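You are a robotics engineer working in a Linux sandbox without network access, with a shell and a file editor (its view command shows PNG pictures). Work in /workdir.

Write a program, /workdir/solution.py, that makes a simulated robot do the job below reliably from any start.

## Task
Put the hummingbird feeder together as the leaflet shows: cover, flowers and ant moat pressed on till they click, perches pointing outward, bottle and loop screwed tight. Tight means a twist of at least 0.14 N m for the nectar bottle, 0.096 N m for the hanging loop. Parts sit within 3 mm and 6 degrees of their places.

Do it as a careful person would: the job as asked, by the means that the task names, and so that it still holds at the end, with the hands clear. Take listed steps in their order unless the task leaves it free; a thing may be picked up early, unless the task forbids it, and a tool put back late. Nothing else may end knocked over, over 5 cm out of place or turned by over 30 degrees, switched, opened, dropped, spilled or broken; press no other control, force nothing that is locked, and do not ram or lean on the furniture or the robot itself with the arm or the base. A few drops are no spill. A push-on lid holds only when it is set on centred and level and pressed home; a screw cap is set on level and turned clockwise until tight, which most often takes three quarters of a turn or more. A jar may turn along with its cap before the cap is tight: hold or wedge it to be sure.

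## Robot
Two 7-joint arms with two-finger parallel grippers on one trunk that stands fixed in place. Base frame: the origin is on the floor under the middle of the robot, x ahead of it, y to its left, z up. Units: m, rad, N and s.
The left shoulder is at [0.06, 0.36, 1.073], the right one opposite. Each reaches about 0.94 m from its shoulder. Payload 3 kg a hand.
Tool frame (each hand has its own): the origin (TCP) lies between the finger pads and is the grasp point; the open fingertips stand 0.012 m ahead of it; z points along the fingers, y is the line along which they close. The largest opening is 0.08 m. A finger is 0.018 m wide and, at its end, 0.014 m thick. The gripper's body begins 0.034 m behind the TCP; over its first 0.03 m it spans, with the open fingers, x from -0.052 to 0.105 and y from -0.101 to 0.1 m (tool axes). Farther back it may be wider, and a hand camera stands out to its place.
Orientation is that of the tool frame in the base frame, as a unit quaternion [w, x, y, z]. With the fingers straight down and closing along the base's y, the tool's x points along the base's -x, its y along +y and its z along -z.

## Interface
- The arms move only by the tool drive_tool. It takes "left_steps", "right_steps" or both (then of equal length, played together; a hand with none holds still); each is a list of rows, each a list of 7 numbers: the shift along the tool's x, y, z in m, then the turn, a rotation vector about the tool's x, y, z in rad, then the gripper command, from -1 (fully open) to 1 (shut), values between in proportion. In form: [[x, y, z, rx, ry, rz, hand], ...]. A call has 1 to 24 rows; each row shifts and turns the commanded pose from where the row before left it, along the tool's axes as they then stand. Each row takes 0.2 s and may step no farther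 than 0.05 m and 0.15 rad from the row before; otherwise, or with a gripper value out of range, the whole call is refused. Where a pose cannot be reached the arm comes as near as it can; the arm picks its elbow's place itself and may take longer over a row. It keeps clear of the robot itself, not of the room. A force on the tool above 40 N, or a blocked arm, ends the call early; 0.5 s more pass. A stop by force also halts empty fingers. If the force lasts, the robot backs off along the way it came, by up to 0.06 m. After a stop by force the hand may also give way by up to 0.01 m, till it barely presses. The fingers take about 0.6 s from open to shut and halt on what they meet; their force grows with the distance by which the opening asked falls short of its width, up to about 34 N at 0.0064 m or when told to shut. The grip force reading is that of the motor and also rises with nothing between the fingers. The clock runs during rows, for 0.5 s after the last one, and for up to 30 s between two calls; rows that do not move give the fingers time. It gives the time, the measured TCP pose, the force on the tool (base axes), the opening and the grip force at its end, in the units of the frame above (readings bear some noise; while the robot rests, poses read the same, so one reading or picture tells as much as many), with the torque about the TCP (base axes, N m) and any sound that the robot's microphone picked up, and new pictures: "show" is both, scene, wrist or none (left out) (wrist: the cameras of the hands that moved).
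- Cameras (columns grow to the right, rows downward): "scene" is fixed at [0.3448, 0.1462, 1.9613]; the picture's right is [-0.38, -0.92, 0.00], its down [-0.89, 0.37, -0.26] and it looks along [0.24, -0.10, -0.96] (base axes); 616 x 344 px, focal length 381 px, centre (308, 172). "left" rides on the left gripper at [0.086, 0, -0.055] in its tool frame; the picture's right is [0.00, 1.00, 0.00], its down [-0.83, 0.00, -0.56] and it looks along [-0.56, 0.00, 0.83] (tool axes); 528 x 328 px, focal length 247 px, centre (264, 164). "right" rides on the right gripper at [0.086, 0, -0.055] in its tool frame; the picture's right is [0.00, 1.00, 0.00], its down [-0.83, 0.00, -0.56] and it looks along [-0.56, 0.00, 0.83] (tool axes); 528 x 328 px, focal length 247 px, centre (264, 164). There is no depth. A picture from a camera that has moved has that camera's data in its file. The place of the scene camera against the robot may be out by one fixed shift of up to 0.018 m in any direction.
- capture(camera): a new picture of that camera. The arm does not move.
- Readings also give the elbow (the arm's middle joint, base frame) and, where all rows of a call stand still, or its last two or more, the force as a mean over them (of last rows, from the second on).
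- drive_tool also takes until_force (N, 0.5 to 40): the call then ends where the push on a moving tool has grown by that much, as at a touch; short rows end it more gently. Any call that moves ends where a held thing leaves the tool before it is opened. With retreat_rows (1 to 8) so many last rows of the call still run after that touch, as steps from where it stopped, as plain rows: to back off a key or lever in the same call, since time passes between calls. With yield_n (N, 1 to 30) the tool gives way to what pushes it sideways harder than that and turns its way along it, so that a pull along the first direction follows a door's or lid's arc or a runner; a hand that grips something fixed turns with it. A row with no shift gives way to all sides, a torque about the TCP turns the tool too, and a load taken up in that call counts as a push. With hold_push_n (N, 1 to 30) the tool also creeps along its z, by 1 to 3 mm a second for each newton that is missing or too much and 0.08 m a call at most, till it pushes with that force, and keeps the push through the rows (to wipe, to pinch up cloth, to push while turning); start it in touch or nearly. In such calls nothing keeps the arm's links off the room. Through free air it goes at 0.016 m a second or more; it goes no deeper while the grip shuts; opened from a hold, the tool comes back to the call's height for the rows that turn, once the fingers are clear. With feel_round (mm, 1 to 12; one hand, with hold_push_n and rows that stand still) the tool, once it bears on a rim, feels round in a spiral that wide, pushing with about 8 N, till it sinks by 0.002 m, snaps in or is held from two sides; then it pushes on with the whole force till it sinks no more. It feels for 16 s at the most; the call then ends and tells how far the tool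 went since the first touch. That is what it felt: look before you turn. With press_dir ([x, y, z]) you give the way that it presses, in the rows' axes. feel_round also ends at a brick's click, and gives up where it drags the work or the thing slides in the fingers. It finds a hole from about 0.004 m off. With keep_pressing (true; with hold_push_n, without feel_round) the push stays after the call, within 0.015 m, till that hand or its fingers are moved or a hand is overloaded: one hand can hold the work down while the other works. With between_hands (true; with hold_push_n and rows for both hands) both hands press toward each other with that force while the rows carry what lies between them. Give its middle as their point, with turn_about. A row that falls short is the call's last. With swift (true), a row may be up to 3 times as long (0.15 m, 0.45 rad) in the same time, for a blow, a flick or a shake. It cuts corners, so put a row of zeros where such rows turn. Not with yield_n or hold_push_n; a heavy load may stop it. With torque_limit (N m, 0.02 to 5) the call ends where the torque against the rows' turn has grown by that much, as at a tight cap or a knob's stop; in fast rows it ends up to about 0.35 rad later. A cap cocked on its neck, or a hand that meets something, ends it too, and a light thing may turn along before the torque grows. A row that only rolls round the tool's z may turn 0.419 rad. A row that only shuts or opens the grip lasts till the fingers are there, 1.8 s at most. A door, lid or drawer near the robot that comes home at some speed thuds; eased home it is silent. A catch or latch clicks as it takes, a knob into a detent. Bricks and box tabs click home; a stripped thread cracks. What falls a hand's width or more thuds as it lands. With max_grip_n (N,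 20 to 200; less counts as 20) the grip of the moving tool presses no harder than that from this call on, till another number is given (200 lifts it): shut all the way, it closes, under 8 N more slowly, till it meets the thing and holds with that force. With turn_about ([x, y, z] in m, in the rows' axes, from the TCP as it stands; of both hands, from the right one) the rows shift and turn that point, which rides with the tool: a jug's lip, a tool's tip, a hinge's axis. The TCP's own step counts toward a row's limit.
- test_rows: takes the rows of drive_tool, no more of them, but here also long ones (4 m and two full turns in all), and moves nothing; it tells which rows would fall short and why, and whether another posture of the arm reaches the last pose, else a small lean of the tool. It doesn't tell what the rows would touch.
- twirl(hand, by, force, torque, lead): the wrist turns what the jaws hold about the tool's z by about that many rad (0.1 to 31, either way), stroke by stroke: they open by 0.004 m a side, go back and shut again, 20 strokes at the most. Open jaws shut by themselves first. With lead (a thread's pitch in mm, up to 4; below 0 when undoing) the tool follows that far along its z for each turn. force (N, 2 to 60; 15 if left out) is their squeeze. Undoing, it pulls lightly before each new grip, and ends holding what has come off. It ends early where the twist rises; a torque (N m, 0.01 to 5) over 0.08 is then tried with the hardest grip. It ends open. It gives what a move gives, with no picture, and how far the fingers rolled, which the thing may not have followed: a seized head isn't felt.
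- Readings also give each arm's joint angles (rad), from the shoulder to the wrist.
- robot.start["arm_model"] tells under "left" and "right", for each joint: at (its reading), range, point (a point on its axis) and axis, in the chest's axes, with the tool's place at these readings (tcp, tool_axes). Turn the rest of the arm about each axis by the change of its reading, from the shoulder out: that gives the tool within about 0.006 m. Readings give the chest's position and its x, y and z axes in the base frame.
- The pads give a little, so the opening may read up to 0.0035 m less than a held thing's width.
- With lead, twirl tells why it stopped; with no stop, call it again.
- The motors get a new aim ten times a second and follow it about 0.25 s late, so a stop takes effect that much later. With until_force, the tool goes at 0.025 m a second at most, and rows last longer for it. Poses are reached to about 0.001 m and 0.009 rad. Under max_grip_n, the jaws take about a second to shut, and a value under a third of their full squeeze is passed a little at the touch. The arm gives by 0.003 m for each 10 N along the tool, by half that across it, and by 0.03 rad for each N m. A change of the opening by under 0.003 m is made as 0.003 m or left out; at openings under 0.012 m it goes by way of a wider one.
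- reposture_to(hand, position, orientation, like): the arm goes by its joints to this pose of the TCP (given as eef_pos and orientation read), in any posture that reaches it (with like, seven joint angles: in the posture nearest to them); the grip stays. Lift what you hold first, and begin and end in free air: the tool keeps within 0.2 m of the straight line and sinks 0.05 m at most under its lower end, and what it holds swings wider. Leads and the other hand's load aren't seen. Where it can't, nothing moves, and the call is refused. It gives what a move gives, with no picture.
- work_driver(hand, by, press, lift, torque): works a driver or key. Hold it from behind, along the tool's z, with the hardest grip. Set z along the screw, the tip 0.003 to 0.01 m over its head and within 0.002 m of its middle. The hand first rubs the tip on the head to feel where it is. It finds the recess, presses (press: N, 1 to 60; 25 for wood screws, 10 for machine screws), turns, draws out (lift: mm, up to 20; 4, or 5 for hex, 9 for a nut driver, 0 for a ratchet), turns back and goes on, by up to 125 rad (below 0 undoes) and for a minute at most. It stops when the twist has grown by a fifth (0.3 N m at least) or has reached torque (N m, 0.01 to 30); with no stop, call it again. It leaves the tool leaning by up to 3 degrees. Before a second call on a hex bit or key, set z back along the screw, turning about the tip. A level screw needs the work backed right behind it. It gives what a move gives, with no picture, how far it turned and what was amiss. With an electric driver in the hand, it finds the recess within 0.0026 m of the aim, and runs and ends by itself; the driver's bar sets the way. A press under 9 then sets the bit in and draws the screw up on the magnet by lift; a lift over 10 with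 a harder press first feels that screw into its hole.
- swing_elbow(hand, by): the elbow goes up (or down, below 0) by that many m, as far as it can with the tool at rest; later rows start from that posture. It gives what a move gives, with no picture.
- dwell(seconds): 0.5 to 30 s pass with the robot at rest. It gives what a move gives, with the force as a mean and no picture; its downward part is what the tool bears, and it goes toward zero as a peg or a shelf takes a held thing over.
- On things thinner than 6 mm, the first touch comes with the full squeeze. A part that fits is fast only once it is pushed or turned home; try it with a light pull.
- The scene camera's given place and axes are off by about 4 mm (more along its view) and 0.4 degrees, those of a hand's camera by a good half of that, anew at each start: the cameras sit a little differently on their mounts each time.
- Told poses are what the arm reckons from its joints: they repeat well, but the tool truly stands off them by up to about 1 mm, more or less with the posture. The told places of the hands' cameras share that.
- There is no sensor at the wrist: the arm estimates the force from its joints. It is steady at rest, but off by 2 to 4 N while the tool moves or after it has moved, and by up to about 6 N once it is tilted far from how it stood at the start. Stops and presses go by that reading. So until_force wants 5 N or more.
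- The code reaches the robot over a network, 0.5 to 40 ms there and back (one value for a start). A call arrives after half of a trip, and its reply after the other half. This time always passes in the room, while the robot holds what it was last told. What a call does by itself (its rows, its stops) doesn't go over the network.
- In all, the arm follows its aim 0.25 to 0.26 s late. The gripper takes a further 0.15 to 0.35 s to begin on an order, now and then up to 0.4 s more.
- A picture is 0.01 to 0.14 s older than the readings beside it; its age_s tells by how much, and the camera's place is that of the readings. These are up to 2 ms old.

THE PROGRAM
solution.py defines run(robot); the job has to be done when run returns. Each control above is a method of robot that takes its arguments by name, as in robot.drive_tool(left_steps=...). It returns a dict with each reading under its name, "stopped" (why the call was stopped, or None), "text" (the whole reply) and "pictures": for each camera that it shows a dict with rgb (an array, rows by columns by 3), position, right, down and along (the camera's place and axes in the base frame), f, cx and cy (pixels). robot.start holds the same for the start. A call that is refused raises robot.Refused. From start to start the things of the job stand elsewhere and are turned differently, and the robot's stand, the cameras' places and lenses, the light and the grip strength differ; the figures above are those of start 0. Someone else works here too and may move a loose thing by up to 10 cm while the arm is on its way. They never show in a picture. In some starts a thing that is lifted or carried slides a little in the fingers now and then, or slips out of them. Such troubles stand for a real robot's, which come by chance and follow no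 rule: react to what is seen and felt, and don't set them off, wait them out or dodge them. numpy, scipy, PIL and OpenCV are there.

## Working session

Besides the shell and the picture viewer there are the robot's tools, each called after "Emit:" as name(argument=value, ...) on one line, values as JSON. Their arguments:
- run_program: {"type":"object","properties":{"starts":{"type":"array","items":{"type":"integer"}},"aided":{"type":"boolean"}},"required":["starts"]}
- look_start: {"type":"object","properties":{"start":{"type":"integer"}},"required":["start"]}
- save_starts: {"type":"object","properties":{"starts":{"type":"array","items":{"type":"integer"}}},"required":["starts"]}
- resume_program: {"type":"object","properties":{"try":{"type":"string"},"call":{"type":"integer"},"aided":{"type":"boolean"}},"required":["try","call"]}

Start 0 reads:
clock: 0.0
left_eef_pos: [0.4944, 0.1723, 1.168]
left_orientation: [0.0, 0.0, 1.0, 0.0]
left_wrist_force: [0.0, 0.0, 0.0]
left_ft_torque: [0.0, 0.0, 0.0]
left_width: 0.0801
left_gripper_force: 0.1
left_joint angles: [0.229, -0.279, 0.161, 2.121, 0.045, 1.299, 0.37]
left_elbow: [0.048, 0.349, 1.3989]
right_eef_pos: [0.5271, -0.3204, 1.1389]
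right_orientation: [0.0, 0.0, 1.0, 0.0]
right_wrist_force: [0.0, 0.0, 0.0]
right_ft_torque: [0.0, 0.0, 0.0]
right_width: 0.0801
right_gripper_force: 0.1
right_joint angles: [0.009, -0.281, 0.068, 2.201, 0.021, 1.223, 0.068]
right_elbow: [0.0509, -0.354, 1.399]
chest position: [-0.0001, -0.0003, 1.0729]
chest axes: [[1.0, 0.0, 0.0], [0.0, 1.0, 0.0], [0.0, 0.0, 1.0]]
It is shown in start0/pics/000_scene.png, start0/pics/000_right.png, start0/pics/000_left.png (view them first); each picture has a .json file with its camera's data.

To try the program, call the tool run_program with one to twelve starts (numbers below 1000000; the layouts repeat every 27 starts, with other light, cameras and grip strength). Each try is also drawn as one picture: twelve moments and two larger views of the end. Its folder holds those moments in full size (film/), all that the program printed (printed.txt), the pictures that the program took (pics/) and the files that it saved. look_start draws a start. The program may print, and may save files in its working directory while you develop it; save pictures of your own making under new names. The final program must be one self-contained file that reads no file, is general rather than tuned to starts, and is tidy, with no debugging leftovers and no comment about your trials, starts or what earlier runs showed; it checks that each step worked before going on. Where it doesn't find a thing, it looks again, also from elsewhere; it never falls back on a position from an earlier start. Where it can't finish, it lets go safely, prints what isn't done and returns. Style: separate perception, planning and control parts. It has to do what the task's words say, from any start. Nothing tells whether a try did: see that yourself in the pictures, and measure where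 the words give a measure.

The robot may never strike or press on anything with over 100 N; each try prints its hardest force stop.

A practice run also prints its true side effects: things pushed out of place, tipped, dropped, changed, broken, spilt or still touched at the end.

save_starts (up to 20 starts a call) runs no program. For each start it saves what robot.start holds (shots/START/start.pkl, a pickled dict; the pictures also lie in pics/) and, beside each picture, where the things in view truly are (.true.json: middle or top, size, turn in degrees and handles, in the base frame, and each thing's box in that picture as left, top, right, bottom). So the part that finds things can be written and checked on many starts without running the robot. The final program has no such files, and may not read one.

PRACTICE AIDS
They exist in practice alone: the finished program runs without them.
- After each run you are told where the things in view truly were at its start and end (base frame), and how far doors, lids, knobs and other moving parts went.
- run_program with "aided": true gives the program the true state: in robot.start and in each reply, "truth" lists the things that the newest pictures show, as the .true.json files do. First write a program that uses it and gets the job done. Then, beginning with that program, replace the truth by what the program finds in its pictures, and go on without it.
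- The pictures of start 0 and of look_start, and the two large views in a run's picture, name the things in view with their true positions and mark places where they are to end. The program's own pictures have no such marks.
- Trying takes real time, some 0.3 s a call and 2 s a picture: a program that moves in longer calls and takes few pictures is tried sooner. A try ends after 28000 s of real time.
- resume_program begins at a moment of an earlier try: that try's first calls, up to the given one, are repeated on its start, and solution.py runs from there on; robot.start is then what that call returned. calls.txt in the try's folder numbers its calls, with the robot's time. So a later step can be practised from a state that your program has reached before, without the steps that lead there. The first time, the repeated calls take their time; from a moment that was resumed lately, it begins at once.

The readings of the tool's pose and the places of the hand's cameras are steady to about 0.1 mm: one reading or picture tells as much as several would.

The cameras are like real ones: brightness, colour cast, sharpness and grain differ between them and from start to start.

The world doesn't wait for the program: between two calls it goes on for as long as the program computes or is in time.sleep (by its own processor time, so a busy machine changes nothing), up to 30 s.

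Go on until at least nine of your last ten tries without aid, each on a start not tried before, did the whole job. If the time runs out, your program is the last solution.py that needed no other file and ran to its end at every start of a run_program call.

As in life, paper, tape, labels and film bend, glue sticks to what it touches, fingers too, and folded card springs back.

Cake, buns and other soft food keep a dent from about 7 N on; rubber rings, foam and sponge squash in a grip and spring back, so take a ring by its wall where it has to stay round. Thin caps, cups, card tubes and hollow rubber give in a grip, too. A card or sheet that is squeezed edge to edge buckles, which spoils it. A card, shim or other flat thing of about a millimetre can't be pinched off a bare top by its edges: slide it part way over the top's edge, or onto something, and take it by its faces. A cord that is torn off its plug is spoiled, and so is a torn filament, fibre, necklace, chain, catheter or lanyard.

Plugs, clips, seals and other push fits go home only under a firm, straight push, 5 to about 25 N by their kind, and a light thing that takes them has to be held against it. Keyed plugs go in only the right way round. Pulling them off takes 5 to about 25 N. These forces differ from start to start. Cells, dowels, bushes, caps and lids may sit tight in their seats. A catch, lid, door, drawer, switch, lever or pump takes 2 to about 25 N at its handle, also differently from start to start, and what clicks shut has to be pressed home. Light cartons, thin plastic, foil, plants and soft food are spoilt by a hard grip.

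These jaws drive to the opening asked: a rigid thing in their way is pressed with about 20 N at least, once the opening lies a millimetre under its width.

```bash
cd /workdir; ls -laR . | head -50; cat start0/pics/*.json; nproc; free -g; python3 -c "import sys,numpy,scipy,cv2;print(sys.version,numpy.__version__,scipy.__version__,cv2.__version__)"
```

```text
.:
total 16
drwxr-xr-x  4 agent agent 4096 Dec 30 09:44 .
drwxr-xr-x 22 root  root  4096 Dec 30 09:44 ..
drwxr-xr-x  2 agent agent 4096 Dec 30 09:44 pics
drwxr-xr-x  3 agent agent 4096 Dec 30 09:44 start0

./pics:
total 8
drwxr-xr-x 2 agent agent 4096 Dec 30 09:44 .
drwxr-xr-x 4 agent agent 4096 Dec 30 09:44 ..

./start0:
total 12
drwxr-xr-x 3 agent agent 4096 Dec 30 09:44 .
drwxr-xr-x 4 agent agent 4096 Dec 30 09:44 ..
drwxr-xr-x 2 agent agent 4096 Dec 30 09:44 pics

./start0/pics:
total 904
drwxr-xr-x 2 agent agent   4096 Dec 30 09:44 .
drwxr-xr-x 3 agent agent   4096 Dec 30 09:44 ..
-rw-r--r-- 1 agent agent    195 Jan  1  1970 000_left.json
-rw-r--r-- 1 agent agent 285427 Jan  1  1970 000_left.png
-rw-r--r-- 1 agent agent    194 Jan  1  1970 000_right.json
-rw-r--r-- 1 agent agent 267239 Jan  1  1970 000_right.png
-rw-r--r-- 1 agent agent    197 Jan  1  1970 000_scene.json
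-rw-r--r-- 1 agent agent 344831 Jan  1  1970 000_scene.png
{"position": [0.4084, 0.1726, 1.2227], "right": [0.0003, 1.0, 0.0006], "down": [0.8271, -0.0005, 0.5621], "along": [0.5621, 0.0003, -0.8271], "f": 246.8, "cx": 264.0, "cy": 164.0, "age_s": 0.044}{"position": [0.4408, -0.3208, 1.1937], "right": [-0.0004, 1.0, -0.0003], "down": [0.8268, 0.0005, 0.5624], "along": [0.5624, 0.0, -0.8269], "f": 246.8, "cx": 264.0, "cy": 164.0, "age_s": 0.023}{"position": [0.3448, 0.1462, 1.9613], "right": [-0.3811, -0.9246, 0.0], "down": [-0.892, 0.3676, -0.263], "along": [0.2432, -0.1002, -0.9648], "f": 380.9, "cx": 308.0, "cy": 172.0, "age_s": 0.105}2
               total        used        free      shared  buff/cache   available
Mem:               3           0           3           0           0           3
Swap:              0           0           0
3.13.15 (main, Aug  5 2026, 12:25:43) [GCC 15.3.0] 2.3.5 1.16.1 4.12.0
```

View /workdir/start0/pics/000_scene.png

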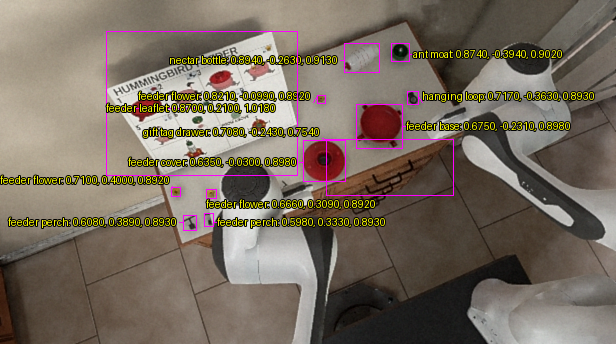

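View /workdir/start0/pics/000_right.png

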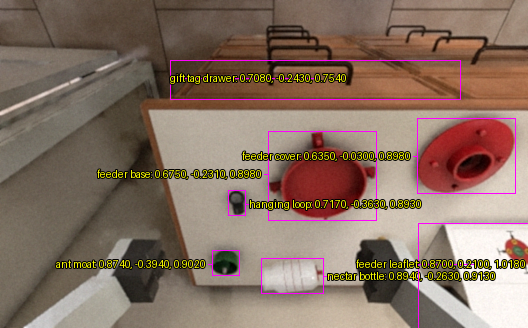

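View /workdir/start0/pics/000_left.png

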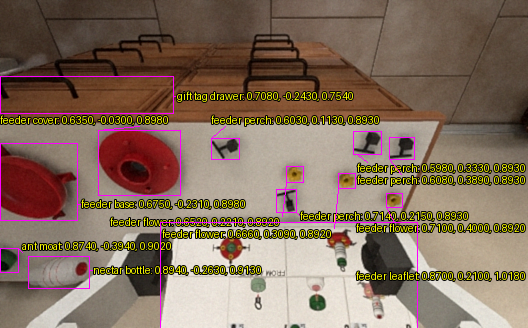

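Emit:
save_starts(starts=[0,1,2,3,4,5,6,7,8,9,10,11,12,13])

```text
shots/0: start.pkl, pics/000_scene.true.json, pics/000_right.true.json, pics/000_left.true.json
shots/1: start.pkl, pics/000_scene.true.json, pics/000_right.true.json, pics/000_left.true.json
shots/2: start.pkl, pics/000_scene.true.json, pics/000_right.true.json, pics/000_left.true.json
shots/3: start.pkl, pics/000_scene.true.json, pics/000_right.true.json, pics/000_left.true.json
shots/4: start.pkl, pics/000_scene.true.json, pics/000_right.true.json, pics/000_left.true.json
shots/5: start.pkl, pics/000_scene.true.json, pics/000_right.true.json, pics/000_left.true.json
shots/6: start.pkl, pics/000_scene.true.json, pics/000_right.true.json, pics/000_left.true.json
shots/7: start.pkl, pics/000_scene.true.json, pics/000_right.true.json, pics/000_left.true.json
shots/8: start.pkl, pics/000_scene.true.json, pics/000_right.true.json, pics/000_left.true.json
shots/9: start.pkl, pics/000_scene.true.json, pics/000_right.true.json, pics/000_left.true.json
shots/10: start.pkl, pics/000_scene.true.json, pics/000_right.true.json, pics/000_left.true.json
shots/11: start.pkl, pics/000_scene.true.json, pics/000_right.true.json, pics/000_left.true.json
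shots/12: start.pkl, pics/000_scene.true.json, pics/000_right.true.json, pics/000_left.true.json
shots/13: start.pkl, pics/000_scene.true.json, pics/000_right.true.json, pics/000_left.true.json
```

Emit:
look_start(start=1)

```text
clock: 0.0
left_eef_pos: [0.5104, 0.1421, 1.2158]
left_orientation: [0.0, 0.001, 1.0, 0.0]
left_wrist_force: [0.0, 0.0, 0.0]
left_ft_torque: [0.0, 0.0, 0.0]
left_width: 0.0801
left_gripper_force: 0.0
left_joint angles: [0.328, -0.194, 0.11, 1.915, 0.021, 1.421, 0.431]
left_elbow: [0.076, 0.345, 1.3993]
right_eef_pos: [0.6317, -0.2875, 1.1418]
right_orientation: [0.0, 0.0, 1.0, 0.0]
right_wrist_force: [0.0, 0.0, 0.0]
right_ft_torque: [0.0, 0.0, 0.0]
right_width: 0.0801
right_gripper_force: 0.0
right_joint angles: [0.082, 0.045, 0.045, 1.827, -0.002, 1.267, 0.127]
right_elbow: [0.156, -0.348, 1.385]
chest position: [0.0, -0.0, 1.073]
chest axes: [[1.0, -0.0002, 0.0], [0.0002, 1.0, 0.0], [0.0, 0.0, 1.0]]
pictures: runs/002_start1/pics/000_scene.png, runs/002_start1/pics/000_right.png, runs/002_start1/pics/000_left.png
```

Emit:
save_starts(starts=[14,15,16,17,18,19,20,21,22,23,24,25,26])

```text
shots/14: start.pkl, pics/000_scene.true.json, pics/000_right.true.json, pics/000_left.true.json
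shots/15: start.pkl, pics/000_scene.true.json, pics/000_right.true.json, pics/000_left.true.json
shots/16: start.pkl, pics/000_scene.true.json, pics/000_right.true.json, pics/000_left.true.json
shots/17: start.pkl, pics/000_scene.true.json, pics/000_right.true.json, pics/000_left.true.json
shots/18: start.pkl, pics/000_scene.true.json, pics/000_right.true.json, pics/000_left.true.json
shots/19: start.pkl, pics/000_scene.true.json, pics/000_right.true.json, pics/000_left.true.json
shots/20: start.pkl, pics/000_scene.true.json, pics/000_right.true.json, pics/000_left.true.json
shots/21: start.pkl, pics/000_scene.true.json, pics/000_right.true.json, pics/000_left.true.json
shots/22: start.pkl, pics/000_scene.true.json, pics/000_right.true.json, pics/000_left.true.json
shots/23: start.pkl, pics/000_scene.true.json, pics/000_right.true.json, pics/000_left.true.json
shots/24: start.pkl, pics/000_scene.true.json, pics/000_right.true.json, pics/000_left.true.json
shots/25: start.pkl, pics/000_scene.true.json, pics/000_right.true.json, pics/000_left.true.json
shots/26: start.pkl, pics/000_scene.true.json, pics/000_right.true.json, pics/000_left.true.json
```

```bash
cd /workdir; ls -R shots/0 runs; cat shots/0/pics/*.true.json; python3 -c "
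import pickle
d=pickle.load(open('shots/0/start.pkl','rb'))
for k,v in d.items():
    if k=='pictures':
        for c,p in v.items(): print(c,{a:(b if a!='rgb' else b.shape) for a,b in p.items()})
    else: print(k,repr(v))
"
```

```text
runs:
002_start1

runs/002_start1:
pics

runs/002_start1/pics:
000_left.json
000_left.png
000_right.json
000_right.png
000_scene.json
000_scene.png

shots/0:
pics
start.pkl

shots/0/pics:
000_left.json
000_left.png
000_left.true.json
000_right.json
000_right.png
000_right.true.json
000_scene.json
000_scene.png
000_scene.true.json
{"time_s": 0.0, "things": [{"name": "feeder base", "centre": [0.675, -0.231, 0.898], "size": [0.163, 0.163, 0.026], "yaw": -169.0, "tilt": 0, "foot_top_z": [0.885, 0.911], "box": [0, 143, 77, 220]}, {"name": "feeder perch", "centre": [0.603, 0.113, 0.893], "size": [0.036, 0.036, 0.017], "yaw": -64.0, "tilt": 0, "foot_top_z": [0.885, 0.902], "box": [211, 138, 239, 159]}, {"name": "feeder perch", "centre": [0.714, 0.215, 0.893], "size": [0.036, 0.036, 0.017], "yaw": -162.0, "tilt": 0, "foot_top_z": [0.885, 0.902], "box": [276, 189, 296, 212]}, {"name": "feeder perch", "centre": [0.598, 0.333, 0.893], "size": [0.036, 0.036, 0.017], "yaw": -11.0, "tilt": 0, "foot_top_z": [0.885, 0.902], "box": [353, 131, 381, 154]}, {"name": "feeder perch", "centre": [0.608, 0.389, 0.893], "size": [0.036, 0.036, 0.017], "yaw": 5.0, "tilt": 0, "foot_top_z": [0.885, 0.902], "box": [389, 137, 414, 159]}, {"name": "feeder cover", "centre": [0.635, -0.03, 0.898], "size": [0.126, 0.126, 0.027], "yaw": 94.0, "tilt": 0, "foot_top_z": [0.885, 0.912], "box": [98, 130, 180, 195]}, {"name": "feeder flower", "centre": [0.821, -0.099, 0.892], "size": [0.027, 0.027, 0.014], "yaw": 127.0, "tilt": 0, "foot_top_z": [0.885, 0.899]}, {"name": "feeder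 flower", "centre": [0.652, 0.221, 0.892], "size": [0.027, 0.027, 0.014], "yaw": -151.0, "tilt": 0, "foot_top_z": [0.885, 0.899], "box": [286, 166, 303, 182]}, {"name": "feeder flower", "centre": [0.71, 0.4, 0.892], "size": [0.027, 0.027, 0.014], "yaw": 16.0, "tilt": 0, "foot_top_z": [0.885, 0.899], "box": [386, 193, 402, 207]}, {"name": "feeder flower", "centre": [0.666, 0.309, 0.892], "size": [0.027, 0.027, 0.014], "yaw": 73.0, "tilt": 0, "foot_top_z": [0.885, 0.899], "box": [338, 173, 355, 188]}, {"name": "nectar bottle", "centre": [0.894, -0.263, 0.913], "size": [0.056, 0.056, 0.118], "yaw": -78.0, "tilt": 90, "foot_top_z": [0.885, 0.941], "box": [28, 256, 89, 288]}, {"name": "ant moat", "centre": [0.874, -0.394, 0.902], "size": [0.052, 0.052, 0.035], "yaw": 114.0, "tilt": 0, "foot_top_z": [0.885, 0.92], "box": [0, 248, 18, 272]}, {"name": "hanging loop", "centre": [0.717, -0.363, 0.893], "size": [0.031, 0.02, 0.041], "yaw": -82.0, "tilt": 106, "foot_top_z": [0.877, 0.908]}, {"name": "feeder leaflet", "centre": [0.87, 0.21, 1.018], "size": [0.42, 0.193, 0.265], "yaw": -90.0, "tilt": 0, "foot_top_z": [0.885, 1.15], "box": [160, 222, 417, 328]}, {"name": "gift tag drawer", "centre": [0.708, -0.243, 0.754], "handles": [[0.53, -0.243, 0.773]], "moves": "slides", "axis": [-1.0, 0.0, 0.0], "now": 0.0, "shut_open": [0.0, 0.28], "box": [0, 76, 173, 113]}]}{"time_s": 0.0, "things": [{"name": "feeder base", "centre": [0.675, -0.231, 0.898], "size": [0.163, 0.163, 0.026], "yaw": -169.0, "tilt": 0, "foot_top_z": [0.885, 0.911], "box": [268, 131, 376, 220]}, {"name": "feeder perch", "centre": [0.603, 0.113, 0.893], "size": [0.036, 0.036, 0.017], "yaw": -64.0, "tilt": 0, "foot_top_z": [0.885, 0.902]}, {"name": "feeder perch", "centre": [0.714, 0.215, 0.893], "size": [0.036, 0.036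, 0.017], "yaw": -162.0, "tilt": 0, "foot_top_z": [0.885, 0.902]}, {"name": "feeder perch", "centre": [0.598, 0.333, 0.893], "size": [0.036, 0.036, 0.017], "yaw": -11.0, "tilt": 0, "foot_top_z": [0.885, 0.902]}, {"name": "feeder perch", "centre": [0.608, 0.389, 0.893], "size": [0.036, 0.036, 0.017], "yaw": 5.0, "tilt": 0, "foot_top_z": [0.885, 0.902]}, {"name": "feeder cover", "centre": [0.635, -0.03, 0.898], "size": [0.126, 0.126, 0.027], "yaw": 94.0, "tilt": 0, "foot_top_z": [0.885, 0.912], "box": [417, 118, 515, 193]}, {"name": "feeder flower", "centre": [0.821, -0.099, 0.892], "size": [0.027, 0.027, 0.014], "yaw": 127.0, "tilt": 0, "foot_top_z": [0.885, 0.899]}, {"name": "feeder flower", "centre": [0.652, 0.221, 0.892], "size": [0.027, 0.027, 0.014], "yaw": -151.0, "tilt": 0, "foot_top_z": [0.885, 0.899]}, {"name": "feeder flower", "centre": [0.71, 0.4, 0.892], "size": [0.027, 0.027, 0.014], "yaw": 16.0, "tilt": 0, "foot_top_z": [0.885, 0.899]}, {"name": "feeder flower", "centre": [0.666, 0.309, 0.892], "size": [0.027, 0.027, 0.014], "yaw": 73.0, "tilt": 0, "foot_top_z": [0.885, 0.899]}, {"name": "nectar bottle", "centre": [0.894, -0.263, 0.913], "size": [0.056, 0.056, 0.118], "yaw": -78.0, "tilt": 90, "foot_top_z": [0.885, 0.941], "box": [261, 258, 323, 293]}, {"name": "ant moat", "centre": [0.874, -0.394, 0.902], "size": [0.052, 0.052, 0.035], "yaw": 114.0, "tilt": 0, "foot_top_z": [0.885, 0.92], "box": [212, 250, 239, 275]}, {"name": "hanging loop", "centre": [0.717, -0.363, 0.893], "size": [0.031, 0.02, 0.041], "yaw": -82.0, "tilt": 106, "foot_top_z": [0.877, 0.908], "box": [228, 190, 245, 215]}, {"name": "feeder leaflet", "centre": [0.87, 0.21, 1.018], "size": [0.42, 0.193, 0.265], "yaw": -90.0, "tilt": 0, "foot_top_z": [0.885, 1.15], "box": [418, 223, 528, 328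]}, {"name": "gift tag drawer", "centre": [0.708, -0.243, 0.754], "handles": [[0.53, -0.243, 0.773]], "moves": "slides", "axis": [-1.0, 0.0, 0.0], "now": 0.0, "shut_open": [0.0, 0.28], "box": [170, 60, 460, 99]}]}{"time_s": 0.0, "things": [{"name": "feeder base", "centre": [0.675, -0.231, 0.898], "size": [0.163, 0.163, 0.026], "yaw": -169.0, "tilt": 0, "foot_top_z": [0.885, 0.911], "box": [356, 104, 402, 148]}, {"name": "feeder perch", "centre": [0.603, 0.113, 0.893], "size": [0.036, 0.036, 0.017], "yaw": -64.0, "tilt": 0, "foot_top_z": [0.885, 0.902]}, {"name": "feeder perch", "centre": [0.714, 0.215, 0.893], "size": [0.036, 0.036, 0.017], "yaw": -162.0, "tilt": 0, "foot_top_z": [0.885, 0.902]}, {"name": "feeder perch", "centre": [0.598, 0.333, 0.893], "size": [0.036, 0.036, 0.017], "yaw": -11.0, "tilt": 0, "foot_top_z": [0.885, 0.902], "box": [204, 213, 213, 226]}, {"name": "feeder perch", "centre": [0.608, 0.389, 0.893], "size": [0.036, 0.036, 0.017], "yaw": 5.0, "tilt": 0, "foot_top_z": [0.885, 0.902], "box": [183, 215, 196, 230]}, {"name": "feeder cover", "centre": [0.635, -0.03, 0.898], "size": [0.126, 0.126, 0.027], "yaw": 94.0, "tilt": 0, "foot_top_z": [0.885, 0.912], "box": [303, 140, 345, 181]}, {"name": "feeder flower", "centre": [0.821, -0.099, 0.892], "size": [0.027, 0.027, 0.014], "yaw": 127.0, "tilt": 0, "foot_top_z": [0.885, 0.899], "box": [317, 95, 325, 103]}, {"name": "feeder flower", "centre": [0.652, 0.221, 0.892], "size": [0.027, 0.027, 0.014], "yaw": -151.0, "tilt": 0, "foot_top_z": [0.885, 0.899]}, {"name": "feeder flower", "centre": [0.71, 0.4, 0.892], "size": [0.027, 0.027, 0.014], "yaw": 16.0, "tilt": 0, "foot_top_z": [0.885, 0.899], "box": [171, 187, 180, 196]}, {"name": "feeder flower", "centre": [0.666, 0.309, 0.892], "size": [0.027, 0.027, 0.014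], "yaw": 73.0, "tilt": 0, "foot_top_z": [0.885, 0.899], "box": [206, 189, 216, 198]}, {"name": "nectar bottle", "centre": [0.894, -0.263, 0.913], "size": [0.056, 0.056, 0.118], "yaw": -78.0, "tilt": 90, "foot_top_z": [0.885, 0.941], "box": [344, 43, 379, 72]}, {"name": "ant moat", "centre": [0.874, -0.394, 0.902], "size": [0.052, 0.052, 0.035], "yaw": 114.0, "tilt": 0, "foot_top_z": [0.885, 0.92], "box": [391, 43, 409, 61]}, {"name": "hanging loop", "centre": [0.717, -0.363, 0.893], "size": [0.031, 0.02, 0.041], "yaw": -82.0, "tilt": 106, "foot_top_z": [0.877, 0.908], "box": [407, 91, 418, 104]}, {"name": "feeder leaflet", "centre": [0.87, 0.21, 1.018], "size": [0.42, 0.193, 0.265], "yaw": -90.0, "tilt": 0, "foot_top_z": [0.885, 1.15], "box": [106, 31, 297, 175]}, {"name": "gift tag drawer", "centre": [0.708, -0.243, 0.754], "handles": [[0.53, -0.243, 0.773]], "moves": "slides", "axis": [-1.0, 0.0, 0.0], "now": 0.0, "shut_open": [0.0, 0.28], "box": [326, 139, 453, 195]}]}stopped None
text 'clock: 0.0\nleft_eef_pos: [0.4944, 0.1723, 1.168]\nleft_orientation: [0.0, 0.0, 1.0, 0.0]\nleft_wrist_force: [0.0, 0.0, 0.0]\nleft_ft_torque: [0.0, 0.0, 0.0]\nleft_width: 0.0801\nleft_gripper_force: 0.1\nleft_joint angles: [0.229, -0.279, 0.161, 2.121, 0.045, 1.299, 0.37]\nleft_elbow: [0.048, 0.349, 1.3989]\nright_eef_pos: [0.5271, -0.3204, 1.1389]\nright_orientation: [0.0, 0.0, 1.0, 0.0]\nright_wrist_force: [0.0, 0.0, 0.0]\nright_ft_torque: [0.0, 0.0, 0.0]\nright_width: 0.0801\nright_gripper_force: 0.1\nright_joint angles: [0.009, -0.281, 0.068, 2.201, 0.021, 1.223, 0.068]\nright_elbow: [0.0509, -0.354, 1.399]\nchest position: [-0.0001, -0.0003, 1.0729]\nchest axes: [[1.0, 0.0, 0.0], [0.0, 1.0, 0.0], [0.0, 0.0, 1.0]]'
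clock 0.0
left_eef_pos [0.4944, 0.1723, 1.168]
left_orientation [0.0, 0.0, 1.0, 0.0]
left_wrist_force [0.0, 0.0, 0.0]
left_ft_torque [0.0, 0.0, 0.0]
left_width 0.0801
left_gripper_force 0.1
left_joint angles [0.229, -0.279, 0.161, 2.121, 0.045, 1.299, 0.37]
left_elbow [0.048, 0.349, 1.3989]
right_eef_pos [0.5271, -0.3204, 1.1389]
right_orientation [0.0, 0.0, 1.0, 0.0]
right_wrist_force [0.0, 0.0, 0.0]
right_ft_torque [0.0, 0.0, 0.0]
right_width 0.0801
right_gripper_force 0.1
right_joint angles [0.009, -0.281, 0.068, 2.201, 0.021, 1.223, 0.068]
right_elbow [0.0509, -0.354, 1.399]
chest position [-0.0001, -0.0003, 1.0729]
chest axes [[1.0, 0.0, 0.0], [0.0, 1.0, 0.0], [0.0, 0.0, 1.0]]
scene {'position': array([0.3448, 0.1462, 1.9613]), 'right': array([-0.3811, -0.9246,  0.    ]), 'down': array([-0.892 ,  0.3676, -0.263 ]), 'along': array([ 0.2432, -0.1002, -0.9648]), 'f': 380.9, 'cx': 308.0, 'cy': 172.0, 'age_s': 0.105, 'rgb': (344, 616, 3)}
right {'position': array([ 0.4408, -0.3208,  1.1937]), 'right': array([-4.e-04,  1.e+00, -3.e-04]), 'down': array([8.268e-01, 5.000e-04, 5.624e-01]), 'along': array([ 0.5624,  0.    , -0.8269]), 'f': 246.8, 'cx': 264.0, 'cy': 164.0, 'age_s': 0.023, 'rgb': (328, 528, 3)}
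left {'position': array([0.4084, 0.1726, 1.2227]), 'right': array([3.e-04, 1.e+00, 6.e-04]), 'down': array([ 8.271e-01, -5.000e-04,  5.621e-01]), 'along': array([ 5.621e-01,  3.000e-04, -8.271e-01]), 'f': 246.8, 'cx': 264.0, 'cy': 164.0, 'age_s': 0.044, 'rgb': (328, 528, 3)}
arm_model {'left': {'at': [0.22794, -0.27925, 0.1604, 2.12005, 0.04538, 1.2987, 0.36949], 'range': [[-2.86234, 2.86234], [-1.72788, 1.72788], [-2.86234, 2.86234], [0.10472, 3.03687], [-2.86234, 2.86234], [-0.57596, 3.12414], [-3.64774, 2.07694]], 'point': [[0.06, 0.36, 0.0], [0.06, 0.36, 0.0], [-0.0249, 0.3797, 0.3038], [0.0484, 0.3492, 0.3262], [0.4126, 0.204, 0.302], [0.4126, 0.204, 0.302], [0.4945, 0.1722, 0.195]], 'axis': [[0.0, 0.0, -1.0], [0.2259, 0.9741, 0.0], [0.2686, -0.0623, -0.9612], [0.3725, 0.927, 0.044], [-0.8979, 0.348, 0.2696], [0.3615, 0.9324, 0.0003], [0.0007, -0.0006, 1.0]], 'slides': [False, False, False, False, False, False, False], 'tcp': [0.4945, 0.1723, 0.095], 'tool_axes': [[-1.0, 0.0005, 0.0007], [0.0005, 1.0, 0.0006], [-0.0007, 0.0006, -1.0]]}, 'right': {'at': [0.00873, -0.28187, 0.06894, 2.20034, 0.02025, 1.22278, 0.06789], 'range': [[-2.86234, 2.86234], [-1.72788, 1.72788], [-2.86234, 2.86234], [0.10472, 3.03687], [-2.86234, 2.86234], [-0.57596, 3.12414], [-3.64774, 2.07694]], 'point': [[0.06, -0.36, 0.0], [0.06, -0.36, 0.0], [-0.0279, -0.3608, 0.3035], [0.0511, -0.3544, 0.3264], [0.4392, -0.3263, 0.2729], [0.4392, -0.3263, 0.2729], [0.527, -0.3204, 0.1659]], 'axis': [[0.0, 0.0, 1.0], [-0.0086, 1.0, 0.0], [-0.2781, -0.0024, 0.9606], [-0.0748, 0.997, -0.0191], [0.9378, 0.0638, -0.3412], [-0.0679, 0.9977, -0.0001], [-0.0002, -0.0001, -1.0]], 'slides': [False, False, False, False, False, False, False], 'tcp': [0.527, -0.3204, 0.0659], 'tool_axes': [[-1.0, 0.0, 0.0002], [0.0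, 1.0, -0.0001], [-0.0002, -0.0001, -1.0]]}}
```

View /workdir/runs/002_start1/pics/000_scene.png

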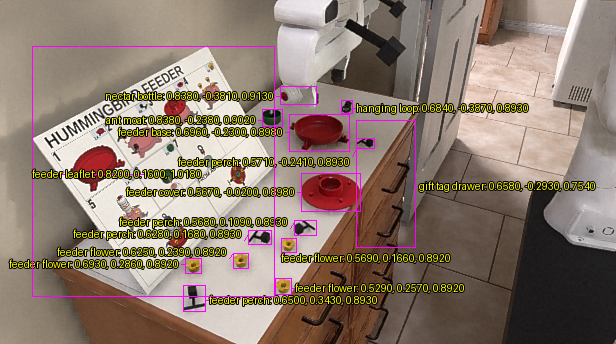

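```bash
cd /workdir; mkdir -p dev; cat > dev/tab.py <<'E'
import pickle,json,glob,numpy as np
from PIL import Image
for s in range(27):
    d=pickle.load(open(f'shots/{s}/start.pkl','rb'))
    best=[]
    for c in ('scene','left','right'):
        t=json.load(open(f'shots/{s}/pics/000_{c}.true.json'))['things']
        if len(t)>len(best): best=t
    sc=d['pictures']['scene']
    print('==',s,len(best),'scene',sc['position'],sc['along'],sc['f'],sc['rgb'].shape,'L',d['left_eef_pos'],d['pictures']['left']['f'],d['pictures']['left']['rgb'].shape,'R',d['right_eef_pos'],d['pictures']['right']['f'])
    print('   ',' | '.join(f"{t['name'].split()[-1]} {t['centre'][0]:.2f},{t['centre'][1]:.2f} y{t.get('yaw',0):.0f}"+(f" t{t['tilt']}" if t.get('tilt') else '') for t in best), 'z',best[0]['foot_top_z'])
E
python3 dev/tab.py
```

```text
== 0 15 scene [0.3448 0.1462 1.9613] [ 0.2432 -0.1002 -0.9648] 380.9 (344, 616, 3) L [0.4944, 0.1723, 1.168] 246.8 (328, 528, 3) R [0.5271, -0.3204, 1.1389] 246.8
    base 0.68,-0.23 y-169 | perch 0.60,0.11 y-64 | perch 0.71,0.21 y-162 | perch 0.60,0.33 y-11 | perch 0.61,0.39 y5 | cover 0.64,-0.03 y94 | flower 0.82,-0.10 y127 | flower 0.65,0.22 y-151 | flower 0.71,0.40 y16 | flower 0.67,0.31 y73 | bottle 0.89,-0.26 y-78 t90 | moat 0.87,-0.39 y114 | loop 0.72,-0.36 y-82 t106 | leaflet 0.87,0.21 y-90 | drawer 0.71,-0.24 y0 z [0.885, 0.911]
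== 1 15 scene [0.2591 0.7186 1.5094] [ 0.3662 -0.7293 -0.5779] 472.6 (344, 616, 3) L [0.5104, 0.1421, 1.2158] 246.8 (328, 528, 3) R [0.6317, -0.2875, 1.1418] 246.8
    base 0.70,-0.23 y-90 | perch 0.57,-0.24 y-18 | perch 0.65,0.34 y131 | perch 0.57,0.11 y-112 | perch 0.63,0.17 y3 | cover 0.57,-0.02 y53 | flower 0.69,0.29 y-80 | flower 0.57,0.17 y-71 | flower 0.53,0.26 y42 | flower 0.62,0.24 y-175 | bottle 0.84,-0.38 y-109 t90 | moat 0.84,-0.24 y-53 | loop 0.68,-0.39 y-174 t106 | drawer 0.66,-0.29 y0 | leaflet 0.82,0.16 y-90 z [0.885, 0.911]
== 2 16 scene [0.2056 0.7937 1.2561] [ 0.4963 -0.8156 -0.2974] 469.0 (344, 616, 3) L [0.5343, 0.3076, 1.1248] 246.8 (328, 528, 3) R [0.5202, -0.1382, 1.1275] 246.8
    base 0.68,-0.26 y173 | perch 0.66,-0.12 y-172 | perch 0.59,0.22 y-69 | perch 0.61,0.39 y-110 | perch 0.68,0.17 y-57 | cover 0.67,0.03 y-64 | flower 0.72,0.37 y63 | flower 0.74,-0.10 y135 | flower 0.72,0.27 y50 | flower 0.65,0.32 y1 | bottle 0.84,-0.33 y-104 t90 | moat 0.94,-0.22 y96 | loop 0.81,-0.16 y-164 t106 | leaflet 0.87,0.20 y-90 | drawer 0.71,0.20 y0 | drawer 0.71,-0.24 y0 z [0.885, 0.911]
== 3 13 scene [0.106  0.7336 1.8041] [ 0.4754 -0.6243 -0.6198] 472.6 (344, 616, 3) L [0.4779, 0.0804, 1.2152] 246.8 (328, 528, 3) R [0.4437, -0.2982, 1.1818] 246.8
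    base 0.88,-0.29 y146 | perch 0.60,-0.31 y-78 | perch 0.71,0.06 y136 | perch 0.74,0.18 y179 | perch 0.64,0.20 y126 | cover 0.67,-0.14 y87 | flower 0.69,-0.01 y-34 | flower 0.62,-0.02 y168 | flower 0.66,0.12 y19 | flower 0.65,0.26 y-79 | bottle 0.82,-0.49 y-95 t90 | moat 0.67,-0.36 y-149 | loop 0.69,-0.51 y145 t106 z [0.885, 0.911]
== 4 14 scene [ 0.2814 -0.6332  1.5204] [ 0.4828  0.6699 -0.564 ] 472.6 (344, 616, 3) L [0.5948, 0.2741, 1.2194] 246.8 (328, 528, 3) R [0.6304, -0.2655, 1.2026] 246.8
    base 0.95,-0.18 y-153 | perch 0.76,0.23 y-46 | perch 0.77,0.42 y102 | perch 0.75,0.36 y-11 | perch 0.66,0.43 y-70 | cover 0.71,0.07 y-64 | flower 0.65,0.20 y130 | flower 0.70,0.19 y-121 | flower 0.67,0.28 y170 | flower 0.66,0.32 y88 | bottle 0.84,-0.37 y170 t90 | moat 0.71,-0.13 y-5 | loop 0.80,-0.12 y-90 t106 | leaflet 0.92,0.26 y-90 z [0.885, 0.911]
== 5 13 scene [0.1564 1.0821 2.1997] [ 0.3193 -0.6452 -0.6941] 472.6 (344, 616, 3) L [0.5033, 0.2469, 1.2137] 246.8 (328, 528, 3) R [0.6317, -0.289, 1.2209] 246.8
    base 0.77,-0.27 y-49 | perch 0.78,0.06 y7 | perch 0.66,0.24 y-93 | perch 0.75,0.21 y-78 | perch 0.76,0.33 y158 | cover 0.73,-0.06 y-101 | flower 0.70,0.30 y-24 | flower 0.73,0.04 y-104 | flower 0.67,0.08 y-34 | flower 0.65,0.16 y-88 | bottle 0.89,-0.46 y153 t90 | moat 0.73,-0.46 y40 | loop 0.94,-0.26 y-83 t106 z [0.885, 0.911]
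== 6 15 scene [-0.057  -0.7446  1.2915] [ 0.7006  0.6583 -0.2753] 472.6 (344, 616, 3) L [0.5339, 0.1861, 1.1393] 246.8 (328, 528, 3) R [0.4985, -0.248, 1.2109] 246.8
    base 0.71,-0.24 y-169 | perch 0.87,-0.14 y43 | perch 0.69,0.24 y-173 | perch 0.62,0.25 y-89 | perch 0.66,0.07 y-127 | cover 0.62,-0.04 y86 | flower 0.54,0.36 y-7 | flower 0.68,0.13 y107 | flower 0.64,0.34 y-158 | flower 0.54,0.15 y86 | bottle 0.81,-0.39 y-8 t90 | moat 0.71,-0.48 y44 | loop 0.57,-0.27 y-45 t106 | leaflet 0.82,0.16 y-90 | drawer 0.66,0.15 y0 z [0.885, 0.911]
== 7 16 scene [0.1737 0.6157 1.6641] [ 0.5099 -0.5491 -0.6622] 427.9 (344, 616, 3) L [0.5928, 0.1951, 1.1774] 246.8 (328, 528, 3) R [0.5831, -0.3367, 1.1399] 246.8
    base 0.65,-0.28 y-110 | perch 0.67,0.04 y75 | perch 0.67,0.20 y-106 | perch 0.62,0.31 y110 | perch 0.64,0.39 y134 | cover 0.62,-0.08 y-108 | flower 0.62,0.10 y-89 | flower 0.56,0.10 y-69 | flower 0.56,0.24 y45 | flower 0.56,0.31 y35 | bottle 0.83,-0.17 y-130 t90 | moat 0.87,-0.39 y60 | loop 0.80,-0.26 y-171 t106 | leaflet 0.82,0.21 y-90 | drawer 0.66,-0.24 y0 | drawer 0.66,0.20 y0 z [0.885, 0.911]
== 8 16 scene [0.2614 0.7289 1.6131] [ 0.3098 -0.6618 -0.6827] 433.7 (344, 616, 3) L [0.5921, 0.2114, 1.1562] 246.8 (328, 528, 3) R [0.5634, -0.1757, 1.1304] 246.8
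    base 0.73,-0.16 y-96 | perch 0.60,0.15 y-79 | perch 0.59,0.24 y-167 | perch 0.60,0.33 y84 | perch 0.57,0.40 y-111 | cover 0.58,0.02 y81 | flower 0.54,0.13 y5 | flower 0.51,0.18 y60 | flower 0.50,0.33 y-79 | flower 0.63,0.40 y84 | bottle 0.84,-0.41 y-124 t90 | moat 0.49,-0.10 y154 | loop 0.54,-0.40 y88 t106 | leaflet 0.77,0.21 y-90 | drawer 0.61,-0.24 y0 | drawer 0.61,0.20 y0 z [0.885, 0.911]
== 9 14 scene [-0.1173 -1.0328  1.4349] [ 0.6022  0.7251 -0.334 ] 472.6 (344, 616, 3) L [0.5032, 0.2712, 1.2206] 246.8 (328, 528, 3) R [0.5444, -0.1581, 1.2244] 246.8
    base 0.65,-0.17 y3 | perch 0.67,0.14 y3 | perch 0.84,-0.15 y-176 | perch 0.67,0.27 y178 | perch 0.68,0.35 y129 | cover 0.61,0.02 y172 | flower 0.65,0.20 y-73 | flower 0.56,0.13 y-54 | flower 0.61,0.31 y159 | flower 0.55,0.29 y41 | bottle 0.63,-0.44 y21 t90 | moat 0.86,-0.37 y25 | loop 0.79,-0.29 y64 t106 | leaflet 0.82,0.16 y-90 z [0.885, 0.911]
== 10 15 scene [ 0.0808 -0.7314  1.2886] [ 0.6696  0.6756 -0.3086] 472.6 (344, 616, 3) L [0.569, 0.245, 1.1305] 246.8 (328, 528, 3) R [0.5513, -0.324, 1.2096] 246.8
    base 0.83,-0.27 y141 | perch 0.86,-0.09 y-57 | perch 0.72,0.20 y-54 | perch 0.77,-0.11 y-25 | perch 0.60,0.13 y-106 | cover 0.62,-0.04 y112 | flower 0.66,0.17 y180 | flower 0.71,0.26 y-1 | flower 0.70,0.32 y162 | flower 0.71,0.37 y-164 | bottle 0.64,-0.42 y-73 t90 | moat 0.85,-0.45 y151 | loop 0.67,-0.21 y174 t106 | leaflet 0.87,0.16 y-90 | drawer 0.71,0.15 y0 z [0.885, 0.911]
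== 11 15 scene [0.419  0.1197 1.9197] [ 0.2517 -0.0583 -0.966 ] 410.2 (344, 616, 3) L [0.5171, 0.141, 1.1296] 246.8 (328, 528, 3) R [0.5827, -0.2759, 1.183] 246.8
    base 0.74,-0.27 y-160 | perch 0.74,0.11 y177 | perch 0.74,0.17 y-176 | perch 0.68,0.15 y-167 | perch 0.71,0.25 y-78 | cover 0.72,-0.04 y-72 | flower 0.79,0.12 y17 | flower 0.78,0.30 y-81 | flower 0.64,0.26 y55 | flower 0.69,0.34 y-22 | bottle 0.96,-0.18 y-109 t90 | moat 0.84,-0.43 y81 | loop 0.91,-0.33 y13 t106 | leaflet 0.92,0.16 y-90 | drawer 0.76,0.15 y0 z [0.885, 0.911]
== 12 16 scene [-0.0764 -0.7188  1.3743] [ 0.6917  0.6164 -0.3762] 472.6 (344, 616, 3) L [0.6274, 0.2168, 1.145] 246.8 (328, 528, 3) R [0.5091, -0.2934, 1.1718] 246.8
    base 0.66,-0.29 y91 | perch 0.64,0.09 y-99 | perch 0.81,-0.24 y159 | perch 0.62,0.19 y-93 | perch 0.62,0.31 y-30 | cover 0.55,-0.02 y87 | flower 0.55,0.10 y-107 | flower 0.54,0.16 y-60 | flower 0.60,0.24 y-170 | flower 0.55,0.24 y121 | bottle 0.77,-0.46 y144 t90 | moat 0.62,-0.46 y-24 | loop 0.52,-0.23 y-32 t106 | leaflet 0.77,0.16 y-90 | drawer 0.61,0.15 y0 | drawer 0.61,-0.29 y0 z [0.885, 0.911]
== 13 15 scene [ 0.0213 -0.7678  1.4303] [ 0.6788  0.6088 -0.4106] 472.6 (344, 616, 3) L [0.5252, 0.0864, 1.1457] 246.8 (328, 528, 3) R [0.5221, -0.2736, 1.1873] 246.8
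    base 0.84,-0.33 y171 | perch 0.64,0.14 y-105 | perch 0.69,0.11 y-176 | perch 0.66,0.26 y23 | perch 0.70,0.17 y-3 | cover 0.64,-0.21 y-148 | flower 0.67,0.02 y-88 | flower 0.83,-0.21 y-83 | flower 0.65,-0.04 y5 | flower 0.60,0.08 y44 | bottle 0.93,-0.50 y-142 t90 | moat 0.67,-0.37 y88 | loop 0.79,-0.51 y-110 t106 | leaflet 0.87,0.06 y-90 | drawer 0.71,0.05 y0 z [0.885, 0.911]
== 14 15 scene [0.0929 0.9556 1.7031] [ 0.4066 -0.6929 -0.5954] 472.6 (344, 616, 3) L [0.4717, 0.2331, 1.1829] 246.8 (328, 528, 3) R [0.5739, -0.2593, 1.1253] 246.8
    base 0.70,-0.18 y1 | perch 0.63,0.40 y8 | perch 0.66,0.15 y-80 | perch 0.61,0.22 y75 | perch 0.66,0.29 y-127 | cover 0.58,0.01 y29 | flower 0.55,0.16 y-107 | flower 0.60,0.28 y-163 | flower 0.54,0.28 y5 | flower 0.56,0.37 y98 | bottle 0.85,-0.19 y-115 t90 | moat 0.71,-0.33 y-84 | loop 0.61,-0.37 y-169 t102 | drawer 0.66,-0.24 y0 | leaflet 0.82,0.21 y-90 z [0.885, 0.911]
== 15 14 scene [0.109  0.5608 1.5101] [ 0.5943 -0.5158 -0.617 ] 472.6 (344, 616, 3) L [0.5548, 0.2061, 1.1988] 246.8 (328, 528, 3) R [0.5301, -0.1826, 1.2074] 246.8
    base 0.80,-0.24 y-110 | perch 0.73,0.04 y-159 | perch 0.69,0.19 y18 | perch 0.63,0.25 y171 | perch 0.67,0.31 y66 | cover 0.61,-0.03 y84 | flower 0.65,0.08 y-131 | flower 0.74,0.15 y-96 | flower 0.59,0.12 y97 | flower 0.60,0.33 y-46 | bottle 0.75,-0.44 y-74 t90 | moat 0.62,-0.35 y37 | loop 0.61,-0.18 y136 t106 | leaflet 0.87,0.16 y-90 z [0.885, 0.911]
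== 16 15 scene [-0.0765  0.8631  2.2546] [ 0.4253 -0.529  -0.7344] 472.6 (344, 616, 3) L [0.5137, 0.1735, 1.1636] 246.8 (328, 528, 3) R [0.5291, -0.3737, 1.1536] 246.8
    base 0.75,-0.28 y-90 | perch 0.76,-0.16 y-59 | perch 0.73,0.19 y157 | perch 0.60,0.17 y-90 | perch 0.71,0.25 y73 | cover 0.62,-0.06 y25 | flower 0.65,0.11 y-131 | flower 0.59,0.09 y-104 | flower 0.60,0.32 y158 | flower 0.59,0.26 y-157 | bottle 0.81,-0.48 y86 t90 | moat 0.89,-0.34 y-75 | loop 0.60,-0.52 y-131 t102 | leaflet 0.87,0.11 y-90 | drawer 0.71,-0.34 y0 z [0.885, 0.911]
== 17 13 scene [0.4724 0.6362 1.5634] [ 0.2133 -0.7327 -0.6462] 329.6 (344, 616, 3) L [0.4926, 0.186, 1.2084] 246.8 (328, 528, 3) R [0.5526, -0.3, 1.1631] 246.8
    base 0.73,-0.37 y-106 | perch 0.67,-0.21 y-94 | perch 0.71,0.14 y-57 | perch 0.66,0.26 y-6 | perch 0.65,0.32 y-4 | cover 0.72,-0.07 y-65 | flower 0.65,0.08 y-101 | flower 0.69,0.20 y-62 | flower 0.76,0.25 y49 | flower 0.79,0.05 y-43 | bottle 0.78,-0.55 y-100 t90 | moat 0.66,-0.53 y111 | loop 0.94,-0.18 y16 t102 z [0.885, 0.911]
== 18 15 scene [-0.0966 -0.7472  1.3268] [ 0.7404  0.5908 -0.3207] 472.6 (344, 616, 3) L [0.6546, 0.1394, 1.1912] 246.8 (328, 528, 3) R [0.5326, -0.3924, 1.1941] 246.8
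    base 0.70,-0.28 y3 | perch 0.74,-0.10 y-105 | perch 0.60,0.12 y-7 | perch 0.52,0.10 y107 | perch 0.60,0.32 y-67 | cover 0.57,-0.03 y-70 | flower 0.57,-0.25 y79 | flower 0.52,0.17 y-92 | flower 0.51,0.28 y-67 | flower 0.51,0.35 y169 | bottle 0.80,-0.45 y-56 t90 | moat 0.55,-0.39 y-96 | loop 0.64,-0.45 y164 t106 | leaflet 0.77,0.16 y-90 | drawer 0.61,0.15 y0 z [0.885, 0.911]
== 19 15 scene [-0.1587 -1.051   1.6994] [ 0.6097  0.5954 -0.5232] 472.6 (344, 616, 3) L [0.482, 0.055, 1.1868] 246.8 (328, 528, 3) R [0.5653, -0.4052, 1.1996] 246.8
    base 0.56,-0.36 y-28 | perch 0.62,-0.05 y168 | perch 0.58,0.06 y155 | perch 0.56,0.16 y36 | perch 0.62,0.19 y-86 | cover 0.58,-0.15 y85 | flower 0.51,-0.02 y-65 | flower 0.52,0.09 y-177 | flower 0.57,0.27 y-130 | flower 0.62,0.11 y-174 | bottle 0.81,-0.39 y-46 t90 | moat 0.78,-0.56 y35 | loop 0.76,-0.28 y100 t106 | leaflet 0.77,0.06 y-90 | drawer 0.61,-0.39 y0 z [0.885, 0.911]
== 20 16 scene [-0.057  -1.0957  1.3936] [ 0.6049  0.7358 -0.3045] 472.6 (344, 616, 3) L [0.5601, 0.0955, 1.1402] 246.8 (328, 528, 3) R [0.5623, -0.3566, 1.1679] 246.8
    base 0.84,-0.37 y95 | perch 0.61,-0.02 y-137 | perch 0.71,-0.27 y-148 | perch 0.71,0.12 y163 | perch 0.60,0.18 y-163 | cover 0.63,-0.15 y-163 | flower 0.69,0.19 y80 | flower 0.68,-0.03 y-101 | flower 0.60,0.11 y17 | flower 0.74,0.21 y-162 | bottle 0.67,-0.47 y28 t90 | moat 0.81,-0.54 y-8 | loop 0.70,-0.38 y99 t106 | leaflet 0.87,0.06 y-90 | drawer 0.71,0.05 y0 | drawer 0.71,-0.39 y0 z [0.885, 0.911]
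== 21 15 scene [ 0.2573 -0.1837  1.9715] [ 0.3761  0.1651 -0.9118] 472.6 (344, 616, 3) L [0.5983, 0.2577, 1.1668] 246.8 (328, 528, 3) R [0.4499, -0.2592, 1.1914] 246.8
    base 0.65,-0.28 y74 | perch 0.68,0.12 y-114 | perch 0.64,0.19 y165 | perch 0.62,0.25 y178 | perch 0.59,0.35 y91 | cover 0.60,-0.00 y-79 | flower 0.58,0.12 y4 | flower 0.58,0.18 y-71 | flower 0.68,0.30 y49 | flower 0.55,0.29 y27 | bottle 0.86,-0.44 y137 t90 | moat 0.73,-0.47 y119 | loop 0.79,-0.32 y-132 t106 | leaflet 0.82,0.16 y-90 | drawer 0.66,0.15 y0 z [0.885, 0.911]
== 22 16 scene [0.1978 0.6213 1.6286] [ 0.4415 -0.4806 -0.7577] 467.8 (344, 616, 3) L [0.5782, 0.3166, 1.1915] 246.8 (328, 528, 3) R [0.5179, -0.2115, 1.1478] 246.8
    base 0.59,-0.17 y113 | perch 0.78,-0.06 y5 | perch 0.66,0.20 y-73 | perch 0.63,0.35 y173 | perch 0.54,0.38 y2 | cover 0.62,0.07 y-69 | flower 0.59,0.23 y-80 | flower 0.63,0.46 y-89 | flower 0.55,0.47 y152 | flower 0.64,0.28 y-127 | bottle 0.83,-0.20 y-141 t90 | moat 0.71,-0.35 y-106 | loop 0.61,-0.34 y-168 t106 | leaflet 0.82,0.24 y-91 | drawer 0.66,-0.19 y0 | drawer 0.66,0.25 y0 z [0.885, 0.911]
== 23 15 scene [0.3332 0.6858 1.5348] [ 0.2871 -0.7275 -0.6232] 406.7 (344, 616, 3) L [0.6023, 0.2725, 1.1993] 246.8 (328, 528, 3) R [0.6338, -0.2636, 1.1535] 246.8
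    base 0.80,-0.27 y134 | perch 0.80,-0.10 y71 | perch 0.64,0.15 y-168 | perch 0.54,0.31 y159 | perch 0.64,0.26 y-89 | cover 0.62,-0.05 y-67 | flower 0.67,0.10 y-69 | flower 0.58,0.08 y-65 | flower 0.56,0.19 y-15 | flower 0.66,0.35 y-36 | bottle 0.62,-0.42 y103 t90 | moat 0.76,-0.47 y143 | loop 0.59,-0.27 y-4 t106 | leaflet 0.82,0.16 y-90 | drawer 0.66,-0.29 y0 z [0.885, 0.911]
== 24 16 scene [0.174 0.613 1.568] [ 0.4755 -0.5813 -0.6603] 472.6 (344, 616, 3) L [0.5471, 0.1895, 1.1801] 246.8 (328, 528, 3) R [0.5881, -0.2855, 1.1727] 246.8
    base 0.58,-0.20 y78 | perch 0.67,0.10 y74 | perch 0.72,-0.09 y-111 | perch 0.63,0.16 y141 | perch 0.58,0.25 y-75 | cover 0.60,-0.01 y-2 | flower 0.59,0.08 y2 | flower 0.69,0.32 y-11 | flower 0.55,0.14 y163 | flower 0.61,0.34 y128 | bottle 0.73,-0.40 y160 t90 | moat 0.73,-0.26 y-50 | loop 0.56,-0.39 y-3 t106 | leaflet 0.82,0.16 y-90 | drawer 0.66,-0.29 y0 | drawer 0.66,0.15 y0 z [0.885, 0.911]
== 25 15 scene [0.309  0.7119 1.6045] [ 0.3331 -0.6395 -0.6929] 432.4 (344, 616, 3) L [0.5846, 0.2709, 1.2092] 246.8 (328, 528, 3) R [0.5316, -0.2242, 1.1283] 246.8
    base 0.83,-0.10 y-87 | perch 0.74,0.24 y-177 | perch 0.66,0.22 y75 | perch 0.63,0.31 y101 | perch 0.71,0.40 y-97 | cover 0.64,0.06 y-36 | flower 0.61,-0.10 y-75 | flower 0.60,0.21 y-158 | flower 0.65,0.37 y-167 | flower 0.64,0.43 y-26 | bottle 0.82,-0.28 y-24 t90 | moat 0.66,-0.17 y105 | loop 0.65,-0.30 y144 t106 | leaflet 0.87,0.26 y-90 | drawer 0.71,-0.19 y0 z [0.885, 0.911]
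== 26 14 scene [0.2208 0.6151 1.5191] [ 0.4765 -0.6125 -0.6307] 469.4 (344, 616, 3) L [0.5404, 0.1588, 1.2291] 246.8 (328, 528, 3) R [0.5154, -0.2097, 1.1524] 246.8
    base 0.73,-0.19 y-89 | perch 0.87,-0.11 y-100 | perch 0.63,0.16 y-160 | perch 0.74,0.20 y-168 | perch 0.66,0.24 y-110 | cover 0.67,0.05 y-96 | flower 0.70,-0.07 y-72 | flower 0.61,-0.05 y-153 | flower 0.60,0.34 y135 | flower 0.59,0.28 y167 | bottle 0.88,-0.35 y-32 t90 | moat 0.69,-0.44 y4 | loop 0.75,-0.37 y102 t106 | leaflet 0.87,0.16 y-90 z [0.885, 0.911]
```

```bash
cd /workdir; cat > dev/sheet.py <<'E'
import pickle,sys,numpy as np,cv2
def sheet(ims,cols,out,scale=1):
    h=max(i.shape[0] for i in ims);w=max(i.shape[1] for i in ims)
    rows=(len(ims)+cols-1)//cols
    S=np.zeros((rows*h,cols*w,3),np.uint8)
    for k,i in enumerate(ims):
        S[k//cols*h:k//cols*h+i.shape[0],k%cols*w:k%cols*w+i.shape[1]]=i
    if scale!=1: S=cv2.resize(S,None,fx=scale,fy=scale,interpolation=cv2.INTER_CUBIC)
    cv2.imwrite(out,S[...,::-1])
if __name__=='__main__':
    for g in range(3):
        ims=[]
        for s in range(g*9,g*9+9):
            d=pickle.load(open(f'shots/{s}/start.pkl','rb'))
            im=d['pictures']['scene']['rgb'].copy()
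            cv2.putText(im,str(s),(5,20),0,0.7,(0,255,0),2)
            ims.append(im)
        sheet(ims,3,f'dev/scene{g}.png')
E
python3 dev/sheet.py
```

```text
(no output)
```

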